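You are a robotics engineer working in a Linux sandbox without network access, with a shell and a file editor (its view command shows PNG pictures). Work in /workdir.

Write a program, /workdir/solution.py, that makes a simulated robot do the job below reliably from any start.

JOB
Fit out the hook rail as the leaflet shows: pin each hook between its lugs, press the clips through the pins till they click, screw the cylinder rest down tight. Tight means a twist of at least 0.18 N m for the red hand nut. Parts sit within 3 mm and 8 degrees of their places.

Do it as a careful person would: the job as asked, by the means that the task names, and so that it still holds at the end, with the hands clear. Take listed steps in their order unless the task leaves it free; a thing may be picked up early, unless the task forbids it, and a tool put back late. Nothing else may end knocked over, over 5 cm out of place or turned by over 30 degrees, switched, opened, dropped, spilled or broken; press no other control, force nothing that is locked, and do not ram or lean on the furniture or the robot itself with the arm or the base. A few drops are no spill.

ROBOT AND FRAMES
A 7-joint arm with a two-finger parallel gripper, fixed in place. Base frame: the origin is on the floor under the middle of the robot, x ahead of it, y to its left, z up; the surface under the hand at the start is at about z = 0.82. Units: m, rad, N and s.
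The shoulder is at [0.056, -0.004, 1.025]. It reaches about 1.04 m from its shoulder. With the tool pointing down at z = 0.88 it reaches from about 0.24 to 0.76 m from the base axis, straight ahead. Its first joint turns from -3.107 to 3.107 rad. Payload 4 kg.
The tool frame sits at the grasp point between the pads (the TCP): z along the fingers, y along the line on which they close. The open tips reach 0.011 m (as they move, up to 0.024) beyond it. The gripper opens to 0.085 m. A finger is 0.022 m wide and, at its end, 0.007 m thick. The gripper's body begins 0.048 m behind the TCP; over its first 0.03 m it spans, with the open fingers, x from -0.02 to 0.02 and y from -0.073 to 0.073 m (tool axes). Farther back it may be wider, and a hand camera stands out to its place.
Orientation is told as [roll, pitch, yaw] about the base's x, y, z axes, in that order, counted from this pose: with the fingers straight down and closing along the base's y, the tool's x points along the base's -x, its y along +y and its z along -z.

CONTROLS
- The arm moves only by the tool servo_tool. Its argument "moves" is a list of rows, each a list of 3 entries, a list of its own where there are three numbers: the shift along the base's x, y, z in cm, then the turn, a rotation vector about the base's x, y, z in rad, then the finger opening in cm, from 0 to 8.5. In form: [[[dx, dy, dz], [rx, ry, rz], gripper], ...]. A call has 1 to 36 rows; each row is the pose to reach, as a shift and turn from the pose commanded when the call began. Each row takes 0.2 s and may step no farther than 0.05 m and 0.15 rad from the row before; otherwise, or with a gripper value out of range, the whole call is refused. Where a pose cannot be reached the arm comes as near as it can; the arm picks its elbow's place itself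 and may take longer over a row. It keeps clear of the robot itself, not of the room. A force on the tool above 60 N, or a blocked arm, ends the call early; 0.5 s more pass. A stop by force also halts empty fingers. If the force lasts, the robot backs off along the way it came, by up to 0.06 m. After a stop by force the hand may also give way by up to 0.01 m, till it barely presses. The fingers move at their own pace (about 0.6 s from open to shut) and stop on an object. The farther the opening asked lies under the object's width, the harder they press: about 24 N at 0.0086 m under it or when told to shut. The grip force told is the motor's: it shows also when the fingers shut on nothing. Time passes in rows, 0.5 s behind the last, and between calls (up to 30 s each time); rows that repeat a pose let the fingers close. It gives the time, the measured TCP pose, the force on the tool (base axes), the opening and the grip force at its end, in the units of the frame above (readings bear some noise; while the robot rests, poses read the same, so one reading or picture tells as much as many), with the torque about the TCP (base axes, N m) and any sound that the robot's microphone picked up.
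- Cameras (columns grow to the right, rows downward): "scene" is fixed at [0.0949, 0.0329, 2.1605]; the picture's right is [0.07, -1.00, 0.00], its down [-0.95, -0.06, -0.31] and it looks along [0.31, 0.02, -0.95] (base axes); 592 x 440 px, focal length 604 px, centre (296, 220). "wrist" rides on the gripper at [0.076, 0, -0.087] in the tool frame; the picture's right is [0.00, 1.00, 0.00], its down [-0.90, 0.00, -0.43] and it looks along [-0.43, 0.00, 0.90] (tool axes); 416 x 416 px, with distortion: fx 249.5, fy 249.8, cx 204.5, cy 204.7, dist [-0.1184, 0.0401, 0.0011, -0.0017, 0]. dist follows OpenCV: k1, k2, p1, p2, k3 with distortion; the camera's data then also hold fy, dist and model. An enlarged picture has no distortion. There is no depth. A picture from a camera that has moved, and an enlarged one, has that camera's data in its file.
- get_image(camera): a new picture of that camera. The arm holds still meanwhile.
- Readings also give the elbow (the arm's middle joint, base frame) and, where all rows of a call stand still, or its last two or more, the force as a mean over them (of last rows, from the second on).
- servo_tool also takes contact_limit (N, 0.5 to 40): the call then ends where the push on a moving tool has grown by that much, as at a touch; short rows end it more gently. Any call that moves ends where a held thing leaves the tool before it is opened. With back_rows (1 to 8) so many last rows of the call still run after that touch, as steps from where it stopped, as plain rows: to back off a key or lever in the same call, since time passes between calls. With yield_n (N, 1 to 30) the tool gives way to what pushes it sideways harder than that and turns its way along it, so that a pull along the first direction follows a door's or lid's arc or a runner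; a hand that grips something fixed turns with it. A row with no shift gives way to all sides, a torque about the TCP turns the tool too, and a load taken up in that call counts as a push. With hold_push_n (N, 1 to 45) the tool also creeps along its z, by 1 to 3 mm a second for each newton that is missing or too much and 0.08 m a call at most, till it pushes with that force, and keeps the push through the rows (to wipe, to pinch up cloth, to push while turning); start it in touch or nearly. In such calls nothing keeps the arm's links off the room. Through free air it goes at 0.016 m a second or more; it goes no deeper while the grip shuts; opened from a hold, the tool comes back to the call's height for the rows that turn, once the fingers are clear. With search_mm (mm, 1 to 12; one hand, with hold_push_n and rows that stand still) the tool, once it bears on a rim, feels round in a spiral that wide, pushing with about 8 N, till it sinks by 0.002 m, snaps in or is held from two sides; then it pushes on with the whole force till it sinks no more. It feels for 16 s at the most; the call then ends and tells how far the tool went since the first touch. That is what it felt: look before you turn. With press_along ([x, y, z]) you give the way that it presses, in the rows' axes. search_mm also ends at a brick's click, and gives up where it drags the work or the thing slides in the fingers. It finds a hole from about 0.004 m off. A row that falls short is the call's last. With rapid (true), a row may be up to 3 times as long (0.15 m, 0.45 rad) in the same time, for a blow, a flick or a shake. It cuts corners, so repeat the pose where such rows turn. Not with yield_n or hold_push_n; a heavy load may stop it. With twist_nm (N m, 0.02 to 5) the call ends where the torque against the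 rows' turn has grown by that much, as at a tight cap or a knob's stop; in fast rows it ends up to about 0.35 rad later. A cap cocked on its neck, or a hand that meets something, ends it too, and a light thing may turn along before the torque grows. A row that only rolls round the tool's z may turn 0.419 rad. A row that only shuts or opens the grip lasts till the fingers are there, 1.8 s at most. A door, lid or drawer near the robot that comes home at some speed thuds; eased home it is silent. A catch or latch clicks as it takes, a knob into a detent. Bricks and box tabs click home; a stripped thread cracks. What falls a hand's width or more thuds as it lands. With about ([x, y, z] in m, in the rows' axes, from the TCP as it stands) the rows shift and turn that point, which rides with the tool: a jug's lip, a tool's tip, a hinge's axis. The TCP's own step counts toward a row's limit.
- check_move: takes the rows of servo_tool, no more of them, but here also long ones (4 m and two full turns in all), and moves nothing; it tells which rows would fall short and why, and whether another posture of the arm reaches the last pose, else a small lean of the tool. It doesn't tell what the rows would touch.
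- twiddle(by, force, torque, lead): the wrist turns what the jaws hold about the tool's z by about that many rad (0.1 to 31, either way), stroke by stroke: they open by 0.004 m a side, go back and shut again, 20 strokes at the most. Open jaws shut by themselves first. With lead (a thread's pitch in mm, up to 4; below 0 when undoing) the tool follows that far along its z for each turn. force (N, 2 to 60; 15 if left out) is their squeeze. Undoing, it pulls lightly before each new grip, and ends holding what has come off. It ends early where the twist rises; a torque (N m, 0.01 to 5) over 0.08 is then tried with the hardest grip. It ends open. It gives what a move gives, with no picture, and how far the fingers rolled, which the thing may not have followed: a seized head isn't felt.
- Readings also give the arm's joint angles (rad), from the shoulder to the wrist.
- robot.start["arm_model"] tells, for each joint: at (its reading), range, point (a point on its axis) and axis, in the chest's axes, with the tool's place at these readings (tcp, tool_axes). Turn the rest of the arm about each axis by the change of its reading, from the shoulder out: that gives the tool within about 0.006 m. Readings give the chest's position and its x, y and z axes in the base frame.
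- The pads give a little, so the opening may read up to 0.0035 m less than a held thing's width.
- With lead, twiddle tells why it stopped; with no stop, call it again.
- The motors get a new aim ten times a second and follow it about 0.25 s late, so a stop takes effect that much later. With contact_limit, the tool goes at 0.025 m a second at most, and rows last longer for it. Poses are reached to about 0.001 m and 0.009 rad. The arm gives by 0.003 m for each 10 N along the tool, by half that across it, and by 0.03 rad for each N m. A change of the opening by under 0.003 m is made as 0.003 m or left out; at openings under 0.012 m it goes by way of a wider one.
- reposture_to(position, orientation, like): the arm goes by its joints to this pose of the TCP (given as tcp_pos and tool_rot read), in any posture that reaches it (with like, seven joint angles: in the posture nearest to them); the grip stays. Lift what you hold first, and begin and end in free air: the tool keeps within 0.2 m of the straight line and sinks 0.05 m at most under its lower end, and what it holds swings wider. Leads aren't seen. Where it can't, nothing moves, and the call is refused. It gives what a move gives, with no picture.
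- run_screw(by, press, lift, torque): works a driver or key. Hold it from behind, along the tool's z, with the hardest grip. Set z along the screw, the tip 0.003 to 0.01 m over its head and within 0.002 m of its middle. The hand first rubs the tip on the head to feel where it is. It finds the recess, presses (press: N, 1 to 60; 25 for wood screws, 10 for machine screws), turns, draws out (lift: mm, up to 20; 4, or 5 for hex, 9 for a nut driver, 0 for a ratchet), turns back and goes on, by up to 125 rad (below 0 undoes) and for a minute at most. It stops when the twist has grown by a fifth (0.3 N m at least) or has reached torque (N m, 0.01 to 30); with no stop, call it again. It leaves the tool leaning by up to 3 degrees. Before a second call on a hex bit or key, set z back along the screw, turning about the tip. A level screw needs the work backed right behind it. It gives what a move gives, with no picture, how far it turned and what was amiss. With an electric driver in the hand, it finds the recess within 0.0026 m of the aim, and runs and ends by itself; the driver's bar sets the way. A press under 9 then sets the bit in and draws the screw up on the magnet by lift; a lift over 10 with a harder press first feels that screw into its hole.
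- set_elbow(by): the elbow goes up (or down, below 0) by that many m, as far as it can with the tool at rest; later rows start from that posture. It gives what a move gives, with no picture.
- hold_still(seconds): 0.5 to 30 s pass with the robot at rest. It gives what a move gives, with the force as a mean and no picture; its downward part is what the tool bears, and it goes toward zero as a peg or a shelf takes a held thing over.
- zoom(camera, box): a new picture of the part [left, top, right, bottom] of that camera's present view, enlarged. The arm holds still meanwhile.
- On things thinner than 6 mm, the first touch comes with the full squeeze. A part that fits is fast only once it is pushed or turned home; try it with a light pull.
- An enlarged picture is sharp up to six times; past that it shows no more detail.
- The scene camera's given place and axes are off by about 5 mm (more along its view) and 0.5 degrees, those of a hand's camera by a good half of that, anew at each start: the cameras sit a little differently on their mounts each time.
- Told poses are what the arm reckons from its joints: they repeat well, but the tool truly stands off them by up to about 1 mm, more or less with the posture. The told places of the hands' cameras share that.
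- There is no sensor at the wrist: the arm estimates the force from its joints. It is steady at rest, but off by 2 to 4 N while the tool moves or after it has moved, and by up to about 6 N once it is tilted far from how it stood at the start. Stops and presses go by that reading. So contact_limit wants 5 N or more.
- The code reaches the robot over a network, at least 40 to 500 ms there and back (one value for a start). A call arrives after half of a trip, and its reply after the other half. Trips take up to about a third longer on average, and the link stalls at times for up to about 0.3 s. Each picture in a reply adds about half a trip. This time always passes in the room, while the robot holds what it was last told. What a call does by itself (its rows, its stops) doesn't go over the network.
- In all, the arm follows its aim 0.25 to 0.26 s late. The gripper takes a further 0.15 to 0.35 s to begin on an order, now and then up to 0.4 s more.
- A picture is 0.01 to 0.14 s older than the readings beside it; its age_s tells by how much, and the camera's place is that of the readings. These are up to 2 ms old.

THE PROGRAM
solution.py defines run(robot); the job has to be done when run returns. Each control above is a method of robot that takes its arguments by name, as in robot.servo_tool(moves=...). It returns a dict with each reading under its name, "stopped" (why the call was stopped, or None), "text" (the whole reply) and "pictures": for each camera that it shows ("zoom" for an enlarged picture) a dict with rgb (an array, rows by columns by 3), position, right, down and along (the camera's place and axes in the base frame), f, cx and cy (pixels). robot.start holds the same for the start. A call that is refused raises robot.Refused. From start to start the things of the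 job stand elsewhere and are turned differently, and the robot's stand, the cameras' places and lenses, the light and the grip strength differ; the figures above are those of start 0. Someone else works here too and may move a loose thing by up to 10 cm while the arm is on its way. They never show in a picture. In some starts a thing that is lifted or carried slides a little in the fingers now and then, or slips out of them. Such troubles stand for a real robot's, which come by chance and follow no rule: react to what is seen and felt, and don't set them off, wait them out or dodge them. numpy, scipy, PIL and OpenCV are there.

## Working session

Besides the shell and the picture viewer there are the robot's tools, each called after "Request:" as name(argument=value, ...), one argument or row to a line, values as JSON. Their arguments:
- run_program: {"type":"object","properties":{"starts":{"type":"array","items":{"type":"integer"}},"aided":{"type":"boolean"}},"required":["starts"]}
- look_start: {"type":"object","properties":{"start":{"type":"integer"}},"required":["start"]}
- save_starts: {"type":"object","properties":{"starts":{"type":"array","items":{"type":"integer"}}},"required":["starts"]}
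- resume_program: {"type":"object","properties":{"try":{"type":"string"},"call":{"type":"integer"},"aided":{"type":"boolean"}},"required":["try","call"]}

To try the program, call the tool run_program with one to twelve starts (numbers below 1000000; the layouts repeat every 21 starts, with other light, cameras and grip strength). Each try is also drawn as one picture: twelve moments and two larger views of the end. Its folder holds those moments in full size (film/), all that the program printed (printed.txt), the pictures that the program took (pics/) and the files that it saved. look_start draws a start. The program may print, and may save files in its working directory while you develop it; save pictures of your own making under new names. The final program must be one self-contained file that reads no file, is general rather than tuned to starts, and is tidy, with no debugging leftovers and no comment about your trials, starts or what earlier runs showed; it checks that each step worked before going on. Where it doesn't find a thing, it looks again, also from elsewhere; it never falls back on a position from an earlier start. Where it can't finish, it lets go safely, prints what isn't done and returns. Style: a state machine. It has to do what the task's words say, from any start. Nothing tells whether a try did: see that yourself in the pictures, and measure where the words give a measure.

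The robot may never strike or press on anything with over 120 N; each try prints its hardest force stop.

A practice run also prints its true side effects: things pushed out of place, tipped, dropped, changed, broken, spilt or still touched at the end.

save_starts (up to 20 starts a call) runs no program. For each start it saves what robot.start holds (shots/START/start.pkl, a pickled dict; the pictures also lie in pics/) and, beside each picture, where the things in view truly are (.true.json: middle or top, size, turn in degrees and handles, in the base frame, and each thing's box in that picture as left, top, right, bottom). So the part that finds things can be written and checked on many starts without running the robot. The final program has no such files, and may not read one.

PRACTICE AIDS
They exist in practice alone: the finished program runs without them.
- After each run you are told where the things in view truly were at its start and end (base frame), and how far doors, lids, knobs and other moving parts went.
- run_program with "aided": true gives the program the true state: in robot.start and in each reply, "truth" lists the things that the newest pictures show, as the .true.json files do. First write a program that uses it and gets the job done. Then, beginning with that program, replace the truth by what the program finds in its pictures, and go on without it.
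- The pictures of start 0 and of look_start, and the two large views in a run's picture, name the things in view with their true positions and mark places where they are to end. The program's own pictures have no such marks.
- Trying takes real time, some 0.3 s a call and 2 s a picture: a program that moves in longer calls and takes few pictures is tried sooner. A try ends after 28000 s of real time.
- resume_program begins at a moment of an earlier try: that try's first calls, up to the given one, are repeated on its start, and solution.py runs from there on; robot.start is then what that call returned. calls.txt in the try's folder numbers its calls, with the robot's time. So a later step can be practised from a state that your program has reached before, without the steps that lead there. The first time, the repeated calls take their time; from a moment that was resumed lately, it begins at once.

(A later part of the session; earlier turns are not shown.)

```bash
cd /workdir; cat dev/e_place.py
```

```text
# ---------------------------------------------------------------- the workplace

FLAT = spread(4, 4, 1, 0.2, 0.2, 3)
SEEN = 0.42
OVERVIEW = 0.17


def angle_between(a, b):
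    return np.arccos(np.clip(unit(a) @ unit(b), -1, 1))


class Workplace(Arm):
    """The arm together with what it knows of the table: where things are, and how to get about among them."""

    def __init__(self, robot):
        super().__init__(robot)
        flip = turn(Z * np.pi)
        self.rail, self.leaflet = Thing("hook rail", RAIL, STEEL), Thing("leaflet", LEAFLET, PAPER)
        self.blocks = [Thing("hook block", HOOK_BLOCK, WOOD), Thing("pin block", PIN_BLOCK, WOOD)]
        pockets = [mm(x, 0, 20.6) @ way for x in POCKETS for way in (np.eye(4), flip)]
        cradles = [mm(x, 0, 22.8) @ turn(Z * way * DEG) @ mm(-20.4) for x in CRADLES for way in (90, -90)]
        slots = [mm(55, y, 7.9) @ way @ mm(y=-3) for y in SLOTS for way in (np.eye(4), flip)]
        sides = [turn(Y * pitch * DEG) for pitch in (90, -90)]
        self.hooks = [Thing(name, shape, None, [lying(shape, pitch) for pitch in (0, 90, -90)], [[np.eye(4)], sides], self.blocks[0], pockets)
                      for name, shape in (("cylinder hook", CYLINDER_HOOK), ("hose hook", HOSE_HOOK))]
        flat, on_head = lying(PIN, 2.5), lying(PIN, -90)
        self.pins = [Thing(f"{side} pin", PIN, None, [flat, on_head], [[flat], [on_head]], self.blocks[1], cradles)
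                     for side in ("left", "right")]
        self.clips = [Thing(f"{side} clip", CLIP, GOLD, [lying(CLIP, 90), lying(CLIP, -90)], [sides], self.blocks[1], slots)
                      for side in ("left", "right")]
        self.rest = Thing("cylinder rest", REST, STEEL, rests=[[np.eye(4)], [turn(X * 90 * DEG)]])
        self.nut = Thing("hand nut", NUT, RED, [lying(NUT, roll=roll) for roll in (0, 90, 63, 180)],
                         [[np.eye(4)], [turn(X * 90 * DEG) @ turn(Z * a * DEG) for a in range(0, 360, 60)]])
        self.loose = [*self.blocks, self.rest, self.nut, *self.hooks, *self.clips, *self.pins]
        self.held, self.hold, self.album = None, None, []

    def around(self, *but):
        return [t for t in [self.rail, self.leaflet, *self.loose] if t.pose is not None and t is not self.held and t not in but]

    def solids(self, point, *but):
        """What may hide a point from the camera."""
        near = [t for t in self.around(self.leaflet, *but) if np.linalg.norm(t.centre - point) < t.shape.model.radius + 0.1]
        carried = [(self.held.shape.model, self.pose @ self.hold)] if self.held not in (None, *but) else []
        return [(t.shape.model, t.pose) for t in near] + carried

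    # ------------------------------------------------------------ getting about

    def room(self, obstacles, T, floor=None):
        """How far the hand, and what it holds, keep from everything at a tool pose."""
        room = obstacles.clearance(hand_shape(round(self.opening)), T, floor)
        return min(room, obstacles.clearance(self.held.shape, T @ self.hold, floor)) if self.held else room

    def route(self, goal):
        """Legs to a pose: straight, or else up, across and down; None if there is no way.

        Long legs pass above the height of all loose things, since someone may have moved them. A leg is a pose
        and whether the wrist may turn the long way round to it.
        """
        start, obstacles = self.pose, Obstacles(self.around())
        leave, arrive = (min(self.room(obstacles, T) - 1 * MM, 6 * MM) for T in (start, goal))
        most = max(1, self.kinematics.strain(start) + 0.1, self.kinematics.strain(goal) + 0.1)
        tops = [apply(t.pose, t.shape.model.points)[:, 2].max() if t.pose is not None else TABLE + t.shape.model.radius * 2
                for t in self.loose if not t.fitted and t is not self.held and t not in self.blocks]
        floor = min(max([TABLE + 25 * MM, *tops]), TABLE + 0.1)

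        def free(A, B, margin, floor=None, turning=False):
            poses = between(A, B, 12 * MM, 0.08, self.extra_turn(A, B, goal) if turning else 0.0)
            return (all(self.kinematics.strain(T) < most for T in poses[::3])
                    and all(self.room(obstacles, T, floor) > margin for T in poses))

        def gate(T, level, margin, wide):
            """A pose in the open, at a level or above, from which the way to T is free."""
            ways = self.kinematics.bearing(T[:3, 3]) + np.array([180, 135, -135, 90, -90, 45, -45, 0]) * DEG
            for distance, way in [(0, 0), *product((0.02, 0.045, 0.08, 0.13), ways)]:
                P = shift(distance * np.cos(way), distance * np.sin(way), max(level - T[2, 3], 0)) @ T
                if self.kinematics.strain(P) < most and self.room(obstacles, P, floor) > wide + 1 * MM and free(P, T, margin):
                    return P
            return None

        def upright(T, radius):
            return shift(*(unit(T[:3, 3] * (1, 1, 0)) * radius + Z * T[2, 3])) @ turn(Z * twist(T @ DOWN)) @ DOWN

        near = np.linalg.norm(offset(start, goal) / spread(60, 60, 60, 30, 30, 30)) < 1 and not self.extra_turn(start, goal)
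        if free(start, goal, min(leave, arrive)) if near else free(start, goal, 12 * MM, floor, True):
            return [(goal, not near)]
        for wide, level in product((12 * MM, 5 * MM), min(start[2, 3], goal[2, 3]) + np.arange(0.02, 0.36, 0.025)):
            A = gate(start, level, leave, wide)
            B = None if A is None else gate(goal, level, arrive, wide)
            if B is None:
                continue
            for across in [[(B, True)]] + [[(upright(A, r), False), (upright(B, r), True), (B, False)] for r in (0.54, 0.62, 0.47)]:
                if all(free(P, Q, wide, floor, turning) for (P, _), (Q, turning) in zip([(A, False)] + across, across)):
                    return [(A, False), *across, (goal, False)]
        return None

    def take(self, legs):
        if legs is None:
            raise Trouble("there is no free way for the hand")
        for k, (T, turning) in enumerate(legs, 1):
            if abs(self.reading["joint angles"][2]) > 0.9:
                self.call("set_elbow", by=0.4)
            if np.linalg.norm(offset(self.pose, T) / spread(1.5, 1.5, 1.5, 1, 1, 1)) > 1 or (turning and len(legs) > 1):
                self.move(T, 0.03 if k == len(legs) > 1 else 0.045, legs[-1][0] if turning else None)

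    def travel(self, goal, legs=None):
        """Goes to a pose; where the arm falls short, it tries once more from the plain posture."""
        try:
            self.take(legs or self.route(goal))
        except OutOfReach:
            self.unwind()
            self.take(self.route(goal))

    def stand_at(self, poses):
        """Goes with open fingers to the first of the poses that is free and within reach; tells if there was one."""
        obstacles = Obstacles(self.around())
        fine = (T for T in poses if self.kinematics.strain(T) < 1 and abs(self.kinematics.joints(T)[6]) < 2.9
                and obstacles.clearance(hand_shape(85), T) > 12 * MM)
        for T in islice(fine, 6):
            legs = self.route(T)
            if legs is None:
                continue
            try:
                self.travel(T, legs)
            except OutOfReach:
                continue
            if self.order < 85:
                self.grip(85)
            return True
        return False

    def look_down_on(self, point, slant=0.0):
        """A picture of the table round a point, from high above."""
        point = np.r_[point[:2], TABLE]
        if self.stand_at(looking_at(point, self.kinematics.bearing(point) + side * DEG, slant + lean * DEG, distance)
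                         for lean in (0, -12, 12, -24, 24) for side in (0, 60, -60) for distance in (0.42, 0.36, 0.31)):
            return self.view(point, OVERVIEW)
        return None

    def look_at(self, points, side, lean, half, thing, distance=0.21, unlike=()):
        """A close picture of points of a thing, from about the given side and lean and unlike other views."""
        centre = (points.min(0) + points.max(0)) / 2
        solids = self.solids(centre, thing)

        def sight(side, lean):
            return np.array([np.cos(side) * np.sin(lean), np.sin(side) * np.sin(lean), np.cos(lean)])

        options = []
        for s in side + np.arange(12) * 30 * DEG:
            for slope in np.array([0, 25, 45]) * DEG:
                eye = centre + sight(s, slope) * distance
                hidden = np.any([m.hides(apply(inv(T), eye), apply(inv(T), points)) for m, T in solids] + [0 * points[:, 0]], 0)
                cost = 2 * hidden.mean() + angle_between(sight(s, slope), sight(side, lean)) + 0.1 * abs(wrap(s - side))
                cost += 2 * any(angle_between(eye - centre, v.eye - centre) < 35 * DEG for v in unlike)
                for farther in (0, 0.06):
                    T = looking_at(centre, s, slope, distance + farther)
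                    options.append((cost + 4 * farther + 0.6 * self.kinematics.strain(T), T))
        if not self.stand_at(T for _, T in sorted(options, key=lambda option: option[0])):
            raise Trouble(f"there is no place from which to look at the {thing.name}")
        return self.view(centre, half)

    # ------------------------------------------------------------ the rail, and the camera on its mount

    def see_pads(self):
        """Finds roughly how the camera sits on its mount, from the pads of the open fingers."""
        self.grip(85)
        views = [self.view(apply(self.pose, np.array([2, side * 45.5, -6]) * MM), 24 * MM) for side in (-1, 1)]
        for view in views:
            view.occluders = []
        fit = Fit(views, OPEN_PADS, views[0].tool, covariance(spread(3, 3, 3, 0.4, 0.4, 0.4), CAMERA), starts=300)
        if fit.quality < SEEN:
            raise Trouble("the fingers were not made out in the picture")
        self.mount = inv(CAMERA) @ inv(fit.pose) @ views[0].pose
        return fit

    def see_rail(self, view):
        """Looks for the rail, with its front to the robot, and for the leaflet behind it."""
        for _, guess in search(view, RAIL.model, np.eye(4), STEEL, covered(view, []), 4):
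            if guess[:2, 1] @ guess[:2, 3] > 0:
                fit = max((Fit([view], RAIL.model, guess @ mm(x), spread(12, 4, 1, 0.1, 0.1, 1.5), starts=60)
                           for x in range(-60, 61, 20)), key=lambda f: f.quality)
                if fit.quality > 0.55:
                    self.rail.pose = fit.pose
                    break
        else:
            return False
        for _, guess in search(view, LEAFLET.model, np.eye(4), PAPER, covered(view, [(RAIL.model, self.rail.pose)])):
            if guess[:2, 1] @ self.rail.pose[:2, 1] > 0.8:
                fit = Fit([view], LEAFLET.model, guess, spread(20, 8, 1, 0.3, 0.1, 2.5))
                if fit.quality > 0.55:
                    self.leaflet.pose = fit.pose
                    return True
        return False

    def measure_rail(self, pads):
        """Looks at the rail from all round, and solves for its pose together with the camera's mount."""
        sightings = []
        for x, side, lean, distance, half in [(0, 90, 0, 0.36, 0.18), (-1, 180, 45, 0.2, 0.06), (-1, 60, 0, 0.2, 0.06),
                                              (1, 120, 25, 0.2, 0.06), (1, 0, 45, 0.2, 0.06), (0, -60, 45, 0.22, 0.07)]:
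            spot = apply(self.rail.pose, np.array([[x * LUG_CENTRE, 0, PIN_LEVEL]]) * MM)
            view = self.look_at(spot, heading(self.rail.pose) + side * DEG, lean * DEG, half, self.rail, distance)
            frame = inv(self.rail.pose) @ shift(*spot[0])
            fit = Fit([view], RAIL.model, self.rail.pose, covariance(spread(2, 2, 2.5, 0.6, 0.6, 0.6), frame))
            if fit.quality > SEEN:
                sightings.append((view, fit))
        if len(sightings) < 4:
            raise Trouble("the rail was not made out from close by")
        slack = covariance(spread(0.2, 0.2, 0.2, 0.02, 0.02, 0.02))

        def misfit(d):
            mount, rail = self.mount @ nudge(d[:6]), self.rail.pose @ nudge(d[6:])
            pairs = [(fit, inv(view.pose) @ fit.pose, inv(view.told @ mount) @ rail) for view, fit in sightings]
            pairs.append((pads, inv(CAMERA @ self.mount), inv(CAMERA @ mount)))
            return np.concatenate([np.linalg.solve(np.linalg.cholesky(fit.covariance + slack), offset(seen, due))
                                   for fit, seen, due in pairs])

        d = least_squares(misfit, np.zeros(12), x_scale=MM, loss="soft_l1", f_scale=2).x
        self.mount, self.rail.pose = self.mount @ nudge(d[:6]), self.rail.pose @ nudge(d[6:])

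    # ------------------------------------------------------------ the loose things

    def review(self, view, wanted=None):
        """Checks the loose things in a picture from above, and looks in it for those that are missing."""
        for thing in self.loose:
            if thing.fitted:
                continue
            if thing.pose is not None and self.gone(view, thing):
                for other in self.loose:
                    if other.holder is thing and not other.fitted and self.at_home(other):
                        other.lose()
                thing.lose()
            if thing.pose is None:
                thing.pose = self.spot(view, thing, thing is wanted)

    def at_home(self, thing):
        return thing.pose is not None and thing.holder is not None and thing.holder.pose is not None and any(
            np.linalg.norm(offset(thing.holder.pose @ home, thing.pose)[:3]) < 6 * MM for home in thing.homes)

    def gone(self, view, thing):
        """Whether the picture shows the place of a thing, and the thing is not there."""
        points = apply(thing.pose, thing.shape.model.points)
        if self.at_home(thing) or view.inside(view.project(points), 8).mean() < 0.7:
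            return False
        fit = Fit([view], thing.shape.model, thing.pose, FLAT / 3, self.solids(thing.centre, thing), 10, 1)
        return fit.count > 15 and fit.quality < (0.3 if thing.shape is PIN else SEEN)

    def spot(self, view, thing, thorough):
        """Where a picture from above seems to show a thing, if anywhere."""
        model, holder, rod = thing.shape.model, thing.holder, thing.shape is PIN
        homes = [holder.pose @ home for home in thing.homes] if holder and holder.pose is not None else []
        rivals = [t.centre for t in self.around(thing) if t.shape is thing.shape or (thing in self.hooks and t in self.hooks)]

        def new(T):
            centre = apply(T, model.centre)
            return (all(np.linalg.norm(centre - c) > (12 * MM if rod else 25 * MM) for c in rivals)
                    and all(np.linalg.norm(offset(miss, T) / spread(8, 8, 12, 60, 60, 60)) > 1 for miss in thing.misses)
                    and view.inside(view.project(centre), 10) and 0.25 < np.linalg.norm(centre[:2]) < 1)

        def best(guesses, sigma, least):
            fits = [(score, Fit([view], model, T, sigma, self.solids(T[:3, 3], thing), 30, 2)) for score, T in guesses if new(T)]
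            fits = [(fit.quality + score / 2, fit.pose) for score, fit in fits if fit.quality > least]
            return max(fits, key=lambda pair: pair[0])[1] if fits else None

        pose = best([(0, T) for T in homes], FLAT / 3, 0.56 if rod else 0)
        if pose is None and (thorough or rod or not holder):
            hidden = covered(view, [(t.shape.model, t.pose) for t in self.around(*self.blocks, thing)])
            found = [g for lie in thing.lies for g in search(view, model, lie, thing.finish, hidden, 4)]
            found = [(score, next((H for H in homes if np.linalg.norm(offset(H, T) / spread(9, 9, 40, 30, 30, 15)) < 1), T))
                     for score, T in found if score > (0.55 if thorough else 0.72)]
            pose = best(found, FLAT, SEEN if thorough or not rod else 0.5)
        return pose

    def stations(self):
        """Points over which the camera covers the table round the rail."""
        spots = [(0, -70), (-290, -60), (290, -60), (0, -270), (-290, -270), (290, -270), (330, 170), (-330, 170),
                 (-540, -100), (540, -100)]
        return [apply(self.rail.pose, np.array([x, y, 0]) * MM) for x, y in spots]

    def inspect(self, thing):
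        """Measures a thing from two sides, starting from where it is thought to be; tells whether it was there."""
        model, views = thing.shape.model, []
        first = heading(thing.pose) + np.pi
        second = min((first + k * np.pi / 2 for k in (-1, 1)), key=lambda s: abs(wrap(s - self.kinematics.bearing(thing.centre))))
        for side, lean, least in ((first, 45 * DEG, SEEN - 0.05), (second, 25 * DEG, SEEN)):
            points = apply(thing.pose, model.points[np.linspace(0, len(model.points) - 1, 30).astype(int)])
            views.append(self.look_at(points, side, lean, model.radius + 9 * MM, thing, unlike=views))
            if thing in self.hooks and self.tell_hooks_apart(thing, views) is not thing:
                return False
            if not self.refit(thing, views, spread(3, 3, 4, 3, 4, 4), least):
                return False
        return True

    def tell_hooks_apart(self, thing, views):
        """Which hook is at the place of one, since they look alike from above; puts a mix-up right."""
        others, sigma = self.solids(thing.centre, *self.hooks), spread(3, 3, 4, 3, 4, 4)
        fits = [(Fit(views, hook.shape.model, thing.pose @ turn(way), covariance(sigma, shift(*hook.shape.model.centre)), others), hook)
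                for hook in self.hooks if hook is thing or not hook.fitted for way in (0 * Z, np.pi * Z)]
        fit, hook = max(fits, key=lambda pair: pair[0].quality)
        if fit.quality < 0.55:
            return None
        thing.pose = hook.pose
        hook.pose = fit.pose
        return hook

    def refit(self, thing, views, sigma, least=SEEN):
        """Fits a thing anew to the views; a pin may be rolled any way round."""
        model, others = thing.shape.model, self.solids(thing.centre, thing)
        middle = shift(*(model.centre * (X if thing.shape is PIN else 1)))
        fit = Fit(views, model, thing.pose, covariance(sigma, middle), others)
        if thing.shape is PIN and sigma[3] > 2 * DEG:
            rolls = [Fit(views, model, fit.pose @ turn(X * roll * DEG), covariance(spread(1.5, 1.5, 2, 10, 3, 2), middle), others, 40, 2)
                     for roll in range(0, 360, 30)]
            fit = Fit(views, model, max(rolls, key=lambda f: f.quality).pose, covariance(spread(1, 1, 1, 6, 2, 2), middle), others)
        if fit.quality > least:
            thing.pose = fit.pose
        return fit.quality > least

    def still_there(self, thing):
        """A last look before a grasp; tells whether the thing is where it was, and sets its pose right."""
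        model = thing.shape.model
        view = self.view(thing.centre, model.radius + 9 * MM)
        if not self.refit(thing, [view], spread(0.5, 0.5, 0.4, 0.7, 0.7, 0.7)):
            return False
        level = inv(thing.pose) @ shift(*thing.centre)
        here, moved_ = (Fit([view], model, thing.pose, covariance(sigma, level), self.solids(thing.centre, thing))
                        for sigma in (spread(0.3, 0.3, 0.3, 0.3, 0.3, 0.3), spread(6, 6, 0.3, 0.3, 0.3, 8)))
        return moved_.quality < here.quality + 0.1

    def discern(self, thing, point):
        """Looks at a point from three sides for a thing in any attitude; tells whether it is there."""
        thing.pose, model, views = None, thing.shape.model, []
        probe = point + np.array([Z, X, -X, Y, -Y]) * 10 * MM
        for side, lean in ((0, 0), (70, 45), (-70, 45)):
            side = self.kinematics.bearing(point) + np.pi + side * DEG
            views.append(self.look_at(probe, side, lean * DEG, 1.5 * model.radius + 20 * MM, thing, 0.23, views))
            explain(views[-1], self.solids(point))
        thing.pose = self.best_attitude(thing, views, point)
        return thing.pose is not None

    def best_attitude(self, thing, views, point):
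        model, others, obstacles = thing.shape.model, self.solids(point), Obstacles(self.around())
        step = model.radius / MM / 14
        wide, narrow = (covariance(spread(*[step * k] * 3, *[7 * k] * 3), shift(*model.centre)) for k in (1, 0.4))

        def merit(fit):
            return (fit.quality - 0.3) * fit.count

        guesses = attitudes(views, model, point)
        guesses += attitudes(views, model, apply(guesses[0], model.centre))
        fits = [Fit(views, model, T, wide, others, 30, 2) for T in guesses]
        fits = [Fit(views, model, fit.pose, narrow, others) for fit in sorted(fits, key=merit)[-8:]]
        fits = [fit for fit in fits if fit.quality > SEEN + 0.05 and obstacles.clearance(thing.shape, fit.pose) > -7 * MM]
        return max(fits, key=merit).pose if fits else None

    def keep_picture(self, view):
        """Keeps a picture from above, with what was where, to tell later what has changed in it."""
        self.album.append((self.pose, view, {thing: thing.pose for thing in self.loose}))

    def changes(self, page, thing):
        """Takes a kept picture anew, and lists the points where something unknown of the thing's size has come."""
        pose, earlier, then = page
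        if not self.stand_at([pose]):
            return []
        view = self.view(earlier.target, OVERVIEW)
        self.review(view)
        moved_ = [(t.shape.model, T) for t in self.loose for T in (then[t], t.pose) if T is not None and t is not thing
                  and (then[t] is None or t.pose is None or np.linalg.norm(offset(then[t], t.pose) / spread(5, 5, 5, 9, 9, 9)) > 1)]
        hidden = cv2.dilate(covered(view, moved_).astype(np.uint8), np.ones((7, 7), np.uint8)) > 0
        obstacles = Obstacles(self.around(thing))
        return [obstacles.first_hit(view.eye, view.ray(pixel)) - view.ray(pixel) * 10 * MM
                for _, pixel in new_edges(view, earlier, hidden, thing.shape.model.radius)]

    def confirm(self, thing):
        """Whether a thing is where it is thought to be, lying that way or any other."""
        centre = thing.centre
        if self.inspect(thing):
            return True
        if thing.pose is not None and np.linalg.norm(thing.centre - centre) > 25 * MM and self.inspect(thing):
            return True
        return self.discern(thing, centre) and self.inspect(thing)

    def locate(self, thing):
        """Finds a thing for certain: where it was, else where something has changed, else anywhere on the table."""
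        if thing.pose is not None:
            view = self.look_down_on(thing.centre)
            if view:
                self.review(view)
            if thing.pose is not None and self.confirm(thing):
                return
        thing.lose()
        near, tried = self.rail.centre if thing.last_seen is None else thing.last_seen, []
        for page in sorted(self.album, key=lambda page: np.linalg.norm(page[1].target - near)):
            for point in self.changes(page, thing):
                if all(np.linalg.norm(point - p) > 20 * MM for p in tried):
                    tried.append(point)
                    if self.discern(thing, point) and self.inspect(thing):
                        return
        thing.misses = []
        for spot in sorted(self.stations(), key=lambda spot: np.linalg.norm(spot - near)):
            for _ in range(2):
                thing.lose()
                view = self.look_down_on(spot)
                if view:
                    self.review(view, thing)
                if thing.pose is None:
                    break
                thing.misses.append(thing.pose)
                if self.confirm(thing):
                    return
        thing.lose()
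        thing.last_seen = near
        raise Trouble(f"the {thing.name} was not found")
```

```bash
cd /workdir; sed -n 1,290p dev/f_job.py
```

```text
# ---------------------------------------------------------------- ways to take a part and to set it down

STEEPEST = 62 * DEG
REGRASP = 10


class Grasp:
    """The tool's pose in a part's frame, with the pads on both sides of a point (mm, degrees).

    Without spin the pads close along y and the camera is toward -x; a lean below zero tips the hand toward
    its camera. side shifts the pads toward the camera, and depth is how far their tips pass the point.
    """

    def __init__(self, point, width, cost, spin=0, roll=0, lean=0, side=0, depth=8):
        R = Rotation.from_euler("ZXY", (spin, roll, lean), degrees=True).as_rotvec()
        self.tool = mm(*point) @ turn(R) @ DOWN @ mm(side, 0, depth - reach_of_tips(width))
        self.point, self.width, self.cost = np.array(point) * MM, width, cost

    @lru_cache(maxsize=None)
    def fits(self, shape):
        """Whether the hand, a little open, comes to this grasp without meeting the rest of the part."""
        part = Obstacles([Thing("", shape, pose=np.eye(4))], -np.inf)
        return all(part.clearance(hand_shape(round(self.width + 7)), self.tool @ mm(z=-back)) > 0 for back in (0, 15, 30))


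def grasps_all_round(point, width, depths, spin=0, roll=0, cost=3, leans=range(0, 360, 15)):
    """Grasps from all sides across one line, also with the corners of the pads, for a part that has fallen anyhow."""
    return [Grasp(point, width, cost + (max(depths) - depth) / 2 + abs(side) / 5, spin + flip, -roll if flip else roll, lean,
                  side * (11 - min(depth, 6)), depth)
            for flip, lean, side, depth in product((0, 180), leans, (0, -1, 1), depths)]


def hook_grasps(point, depths, flats, edges):
    """By its faces from above; a fallen hook also by its eye, by the flats of its strap, or across its edges."""
    grasps = [Grasp(point, 12, 0.7 * (spin > 0) + abs(lean) / 40 + (depth < max(depths)), spin, lean=lean, depth=depth)
              for spin, lean, depth in product((-90, 90), (0, -12, 12, -25, 25, -40, 40), depths)]
    for spot in ((0, 0, 4), *edges):
        grasps += grasps_all_round(spot, 12, (8, 4), 90)
    for spot, width, roll in [((0, 0, 0), 26, 0), ((0, -6, 0), 26, 90), *flats]:
        grasps += grasps_all_round(spot, width, (4.4, 3), 0, roll)
    return grasps


def pin_grasps():
    """By the head, to push it in; by the shank or by its ends, to lay it down the right way up."""
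    grasps = [Grasp((-HEAD_LENGTH / 2, 0, 0), 2 * HEAD_RADIUS, 0.6 * (way < 0) + abs(side - 8) / 10 + (6 - depth) / 2,
                    90 - 90 * way, roll * way, lean * way, side * way, depth)
              for roll, way, lean, side, depth in product((0, -5, 5, -10, 10, -14, 14, -20, 20, -30, 30), (1, -1),
                                                          (0, -3, -6, -12, -20, -30), (8, 10, 3), (6, 4.5, 3, 2))]
    slants = [(0, 3.5), *product((-35, -15, 15, 35, 45, 55, 75), (3.2, 4.5))]
    for x, roll, way, (lean, depth) in product((19, 32), range(0, 360, 15), (1, -1), slants):
        grasps.append(Grasp((x, 0, 0), 2 * SHANK_RADIUS, 5.2 - depth / 2 + (x > 19), 90 - 90 * way, roll * way, lean * way,
                            np.sign(lean) * (11 - depth) * way, depth))
    for roll in range(0, 360, 30):
        grasps += [Grasp((16.4, 0, 0), HEAD_LENGTH + PIN_LENGTH, 5, spin, 0, roll, depth=3) for spin in (-90, 90)]
    return grasps


def clip_grasps():
    """The pads reach well down the straight leg, which keeps the clip upright while it is pressed."""
    loop = (0, 9.45, 37.8), 21.3
    return ([Grasp(*loop, 0.7 * (way > 0) + abs(lean - 10) / 25 + (15 - depth) / 2, 90 - 90 * way, 0, lean * way, -side * way, depth)
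             for way, lean, (depth, side) in product((1, -1), (10, 7, 15, 22, 30, 40), ((15, 8), (13, 8), (11, 7), (8, 3)))]
            + grasps_all_round(*loop, (6, 3, 0.8), cost=5) + grasps_all_round((0, 6, 24), 48.2, (0.8,), 0, 90, 9)
            + grasps_all_round(loop[0], 2.4, (6, 0), 90, cost=5) + grasps_all_round((0, 4, 10), 2.4, (4,), 90, cost=7))


def rest_grasps():
    """By the band from above; a fallen rest also by the band from any side, or by its plate."""
    spots = {a: apply(shift(y=-182.4) @ turn(Z * a * DEG), (0, 148.5, 12)) for a in (0, -9.5, 9.5, -17, 17)}
    grasps = [Grasp(spot, 3.2, abs(a) / 12 + abs(lean) / 30, a + spin, lean=lean, depth=depth) for a, spot in spots.items()
              for spin, (lean, depth) in product((0, 180), ((0, 6.5), (-15, 3.5), (15, 3.5), (-30, 2), (30, 2)))]
    for a in (-9.5, 9.5, -17, 17):
        grasps += grasps_all_round(spots[a] - 4 * Z, 3.2, (4,), a, cost=4)
    for y in (0, -18):
        grasps += grasps_all_round((0, y, 2), 30, (4, 0.8), 90, cost=4)
    return grasps + grasps_all_round((0, 0, 2), REST_THICKNESS, (8,), 0, 90, 4)


def nut_grasps():
    """Between the lobes or across two of them, and from any side, since the nut may have fallen over."""
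    grasps = grasps_all_round((0, 0, 10), NUT_HEIGHT, (5,), 0, 90, 5)
    for spin in range(0, 360, 30):
        width, cost = (30.3, 0.5) if spin % 60 else (26.5, 0)
        grasps += [Grasp((0, 0, 14), width, cost + abs(lean) / 30 + (11 - depth) / 5, spin, 0, lean, depth=depth)
                   for lean, depth in product((0, -8, 8, -15, 15, -22, 22), (11, 8, 5.5))]
        grasps += grasps_all_round((0, 0, 13.5), width, (7, 4), spin, cost=cost + 2) if spin < 180 else []
    return grasps


class Goal:
    """A pose for a part, reached along `way` over the last `run` mm; the hand may slant by `slant` at most.

    Its seat costs nothing; any other place costs the more, the more regrasps are still to come. leads_on tells
    whether the part can be taken on from there to a cheaper goal (None while that is not known).
    """

    def __init__(self, pose, run, way=-Z, cost=0.0, slant=STEEPEST):
        self.pose, self.run, self.way, self.cost, self.slant = pose, run * MM, way, cost, slant
        self.final, self.snug = cost == 0, cost < REGRASP
        self.leads_on = True if self.snug else None

    def short(self, pose):
        """How far a pose lies before the goal, along the way."""
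        return (self.pose[:3, 3] - pose[:3, 3]) @ self.way

    def before(self, distance):
        return shift(*(-distance * self.way)) @ self.pose


class Step:
    """A step of the leaflet: a part, its seat on the rail, and the point of the part that goes in first.

    The part is pushed in with `push` N, and is in once it is less than `slack` mm from its seat.
    """

    def __init__(self, part, seat, run, grasps, push, slack, lead=(0, 0, 0), way=-Z):
        self.part, self.seat, self.run, self.way = part, seat, run, way
        self.grasps, self.push, self.slack, self.lead = grasps, push, slack * MM, np.array(lead) * MM
        self.attempts, self.fast = 0, False


def slant_of(T):
    return angle_between(T[:3, 2], -Z)


# ---------------------------------------------------------------- the job

BACK_OFF = 40
TIGHT = 0.3
PATIENCE = 24


class Job(Workplace):
    """The state machine. Each state is a method that returns the next one, or raises Trouble."""

    def __init__(self, robot):
        super().__init__(robot)
        hooks = [hook_grasps((0, -8, 68), (27, 18), [((0, -13, 52), 35.9, 0), ((0, 3, 28), 4, 0)], [(0, 3, 35), (0, -13, 72)]),
                 hook_grasps((0, -5, 37), (21, 11), [((0, -26, 55), 4, 0), ((0, -11, 38), 4, 90)], [(0, -8, 37), (0, -26, 54)])]
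        pins, clips, self.steps = pin_grasps(), clip_grasps(), []
        for k, side in enumerate((-1, 1)):
            pin = mm(side * (LUG_CENTRE + LUG_OUTER + 0.5), 0, PIN_LEVEL - 0.3) @ turn(Z * np.pi * k)
            self.steps += [Step(self.hooks[k], mm(side * LUG_CENTRE, -0.7, PIN_LEVEL), 32, hooks[k], 5, 5, (0, 0, -13)),
                           Step(self.pins[k], pin, PIN_LENGTH + 4, pins, 10, 3, (PIN_LENGTH, 0, 0), X),
                           Step(self.clips[k], pin @ mm(CROSS_HOLE, 0, -12), 22, clips, 5, 3)]
        self.steps += [Step(self.rest, mm(z=RAIL_TOP), 21, rest_grasps(), 5, 3),
                       Step(self.nut, mm(z=RAIL_TOP + REST_THICKNESS), 18, nut_grasps(), 5, 10)]
        self.step = self.grasp = self.goal = self.back = None
        self.goals, self.gap, self.daring = [], 85, 0.0
        self.setbacks, self.surveyed = 0, False

    @property
    def part(self):
        return self.step.part

    def run(self):
        state = self.survey
        while state:
            try:
                state = state()
            except Trouble as trouble:
                print(f"Trouble: {trouble}.")
                self.setbacks += 1
                if self.step:
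                    self.step.attempts += 1
                spent = self.setbacks > 12 or self.step and self.step.attempts > PATIENCE + 6
                state = None if spent or state == self.finish else self.recover
        undone = [step.part.name for step in self.steps if not step.part.fitted]
        print(f"Not done: {', '.join(undone)}." if undone else "The hook rail is fitted out.")

    # ------------------------------------------------------------ planning

    def seat(self, step):
        """Where the part of a step belongs; a clip belongs in its pin as that really lies."""
        seat = self.rail.pose @ step.seat
        if step.part in self.clips:
            seat[:2, 3] = apply(self.pins[self.clips.index(step.part)].pose, np.array([CROSS_HOLE, 0, 3]) * MM)[:2]
        return Goal(seat, step.run, seat[:3, :3] @ step.way)

    def engaged(self):
        """Whether the part is on its way into its seat, so that it can only go on or back."""
        seat, pose = self.seat(self.step), self.part.pose
        short = seat.short(pose)
        return (self.part in [*self.pins, *self.clips, self.nut] and short < seat.run - 5 * MM
                and np.linalg.norm(apply(pose, self.step.lead) - apply(seat.before(short), self.step.lead)) < 3.5 * MM
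                and angle_between(pose[:3, :3] @ self.step.way, seat.way) < 15 * DEG)

    def seated(self, step):
        miss = offset(self.seat(step).pose, step.part.pose)
        turned = angle_between(step.part.pose[:3, 2], Z) if step.part is self.nut else np.linalg.norm(miss[3:])
        return np.linalg.norm(miss[:3]) < 2.2 * MM and turned < 6.5 * DEG

    def free_spot(self):
        """A place on the table before the rail that has room round it and is easy to reach."""
        obstacles = Obstacles(self.around(self.part))
        spots = [placed(*(self.rail.pose @ mm(x, y))[:2, 3], TABLE, 0) for x in range(-280, 281, 40) for y in (-110, -150, -190)]
        return max(spots, key=lambda T: obstacles.clearance(NUT, T, 0, 0.11) - abs(np.linalg.norm(T[:2, 3]) - 0.5) / 2
                   - np.linalg.norm(T[:3, 3] - self.part.centre) / 20)

    def list_goals(self):
        """Where the part may go next, cheapest first: its seat, or another place from which it is taken anew."""
        part, seat, run, spot = self.part, self.seat(self.step), self.step.run, self.free_spot()
        goals = [seat]
        if part is self.nut:
            goals = [Goal(seat.pose @ turn(Z * a * DEG), run, slant=6 * DEG) for a in range(0, 360, 15)]
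        elif part in self.pins and not self.engaged():
            goals.append(Goal(seat.before(18 * MM), run - 18, seat.way, REGRASP / 2))
        elif part in self.clips and not self.engaged():
            goals += [Goal(seat.pose @ turn(Z * a * DEG), run, seat.way, REGRASP / 2) for a in (-20, 20, 160, 180, 200)]
            slots = [part.holder.pose @ home for home in part.homes] if part.holder.pose is not None else []
            goals += [Goal(T, run, cost=REGRASP - 1) for T in slots
                      if all(np.linalg.norm(clip.pose[:3, 3] - T[:3, 3]) > 20 * MM for clip in self.clips if clip.pose is not None)]
        for k, lies in enumerate([*part.rests, [part.pose]], 1):
            for lie in lies:
                lie = shift(*-apply(lie, part.shape.model.centre)[:2], -lowest(part.shape, lie)) @ lie
                goals += [Goal(spot @ turn(Z * a * DEG) @ lie, 10, cost=REGRASP * k) for a in range(0, 360, 30)]
        if np.linalg.norm(spot[:2, 3] - part.centre[:2]) > 25 * MM or lowest(part.shape, part.pose) > TABLE + 3 * MM:
            for goal in goals[-12:]:
                goals.append(Goal(goal.pose, 10, cost=goal.cost + REGRASP))
                goals[-1].leads_on = True
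        return goals

    def obstacles(self, level=TABLE):
        """What the hand must keep clear of at a part on some level; at a thin clip the pads may touch the table."""
        return Obstacles(self.around(self.part), min(level, TABLE) - (2 * MM if self.part in self.clips else 0))

    def effort(self, obstacles, T, width, end):
        """The cost of working at a tool pose, and the opening with which to come and go; None if it cannot be done.

        The hand comes or goes with open fingers along its own z, and with shut ones to the pose `end`.
        """
        back, least = T @ mm(z=-BACK_OFF), (0.8 - self.daring) * MM
        room = obstacles.clearance(hand_shape(round(width)), T)
        if room < least:
            return None
        strain = max(self.kinematics.strain(P) for P in (T, back, end, shift(z=15 * MM) @ end))
        if strain >= 1 + self.daring / 2:
            return None
        room = min([room] + [obstacles.clearance(hand_shape(round(width)), P) for P in between(T, end, 10 * MM)])
        for gap, needed in ((width + 12, 1.5 * MM), (width + 7, least)):
            free = min(room, *(obstacles.clearance(hand_shape(round(gap)), P) for P in [T, *between(T, back, 10 * MM)]))
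            if free > needed:
                return strain + (slant_of(T) / (40 * DEG)) ** 2 + 0.5 * max(2.5 - free / MM, 0) + 0.3 * (gap < width + 10), gap
        return None

    def best_goal(self, goals, hold, width, limit=np.inf):
        """The cheapest goal under a limit for a part that is held so: (cost, goal, opening), or None."""
        obstacles, best, tool = self.obstacles(), None, inv(hold)
        for goal in goals:
            if goal.cost >= limit:
                break
            if goal.leads_on is False or slant_of(goal.pose @ tool) > goal.slant + self.daring * 10 * DEG:
                continue
            effort = self.effort(obstacles, goal.pose @ tool, width, goal.before(goal.run) @ tool)
            if effort and goal.cost + effort[0] < limit:
                if goal.leads_on is None:
                    goal.leads_on = bool(self.best_grasp(goal.pose, [g for g in self.goals if g.cost < goal.cost], True))
                if goal.leads_on:
                    limit = goal.cost + effort[0]
                    best = limit, goal, effort[1]
        return best

    def best_grasp(self, pose, goals, any_will_do=False, out=25 * MM * Z):
        """The cheapest grasp that takes the part from a pose to one of the goals: (grasp, opening), or None."""
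        obstacles, best, limit = self.obstacles(lowest(self.part.shape, pose)), None, np.inf
        options = [(slant_of(pose @ grasp.tool), grasp) for grasp in self.step.grasps]
        options = [(grasp.cost + (slant / (40 * DEG)) ** 2, grasp) for slant, grasp in options if slant < STEEPEST]
        for least, grasp in sorted(options, key=lambda option: option[0]):
            if least >= limit or (best and any_will_do):
                break
            T = pose @ grasp.tool
            effort = grasp.fits(self.part.shape) and self.effort(obstacles, T, grasp.width, shift(*out) @ T)
            onward = effort and self.best_goal(goals, inv(grasp.tool), grasp.width, limit - grasp.cost - effort[0])
            if onward:
                best, limit = (grasp, effort[1]), grasp.cost + effort[0] + onward[0]
        return best

    def plan(self):
        """Chooses a grasp, at need with less room to spare; tells whether it pushes an engaged part straight on."""
        part, seat, engaged = self.part, self.seat(self.step), self.engaged()
        short = max(seat.short(part.pose), 0)
        lined_up = part is self.nut or np.linalg.norm(offset(seat.pose, part.pose)[3:]) < 35 * DEG
        for self.daring in (0.0, 0.7):
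            self.goals = self.list_goals()
            if engaged and lined_up:
                onward = [Goal(g.pose, short / MM + 1.5, g.way, slant=g.slant) for g in self.goals if g.final]
                best = self.best_grasp(part.pose, onward, out=0 * Z)
```

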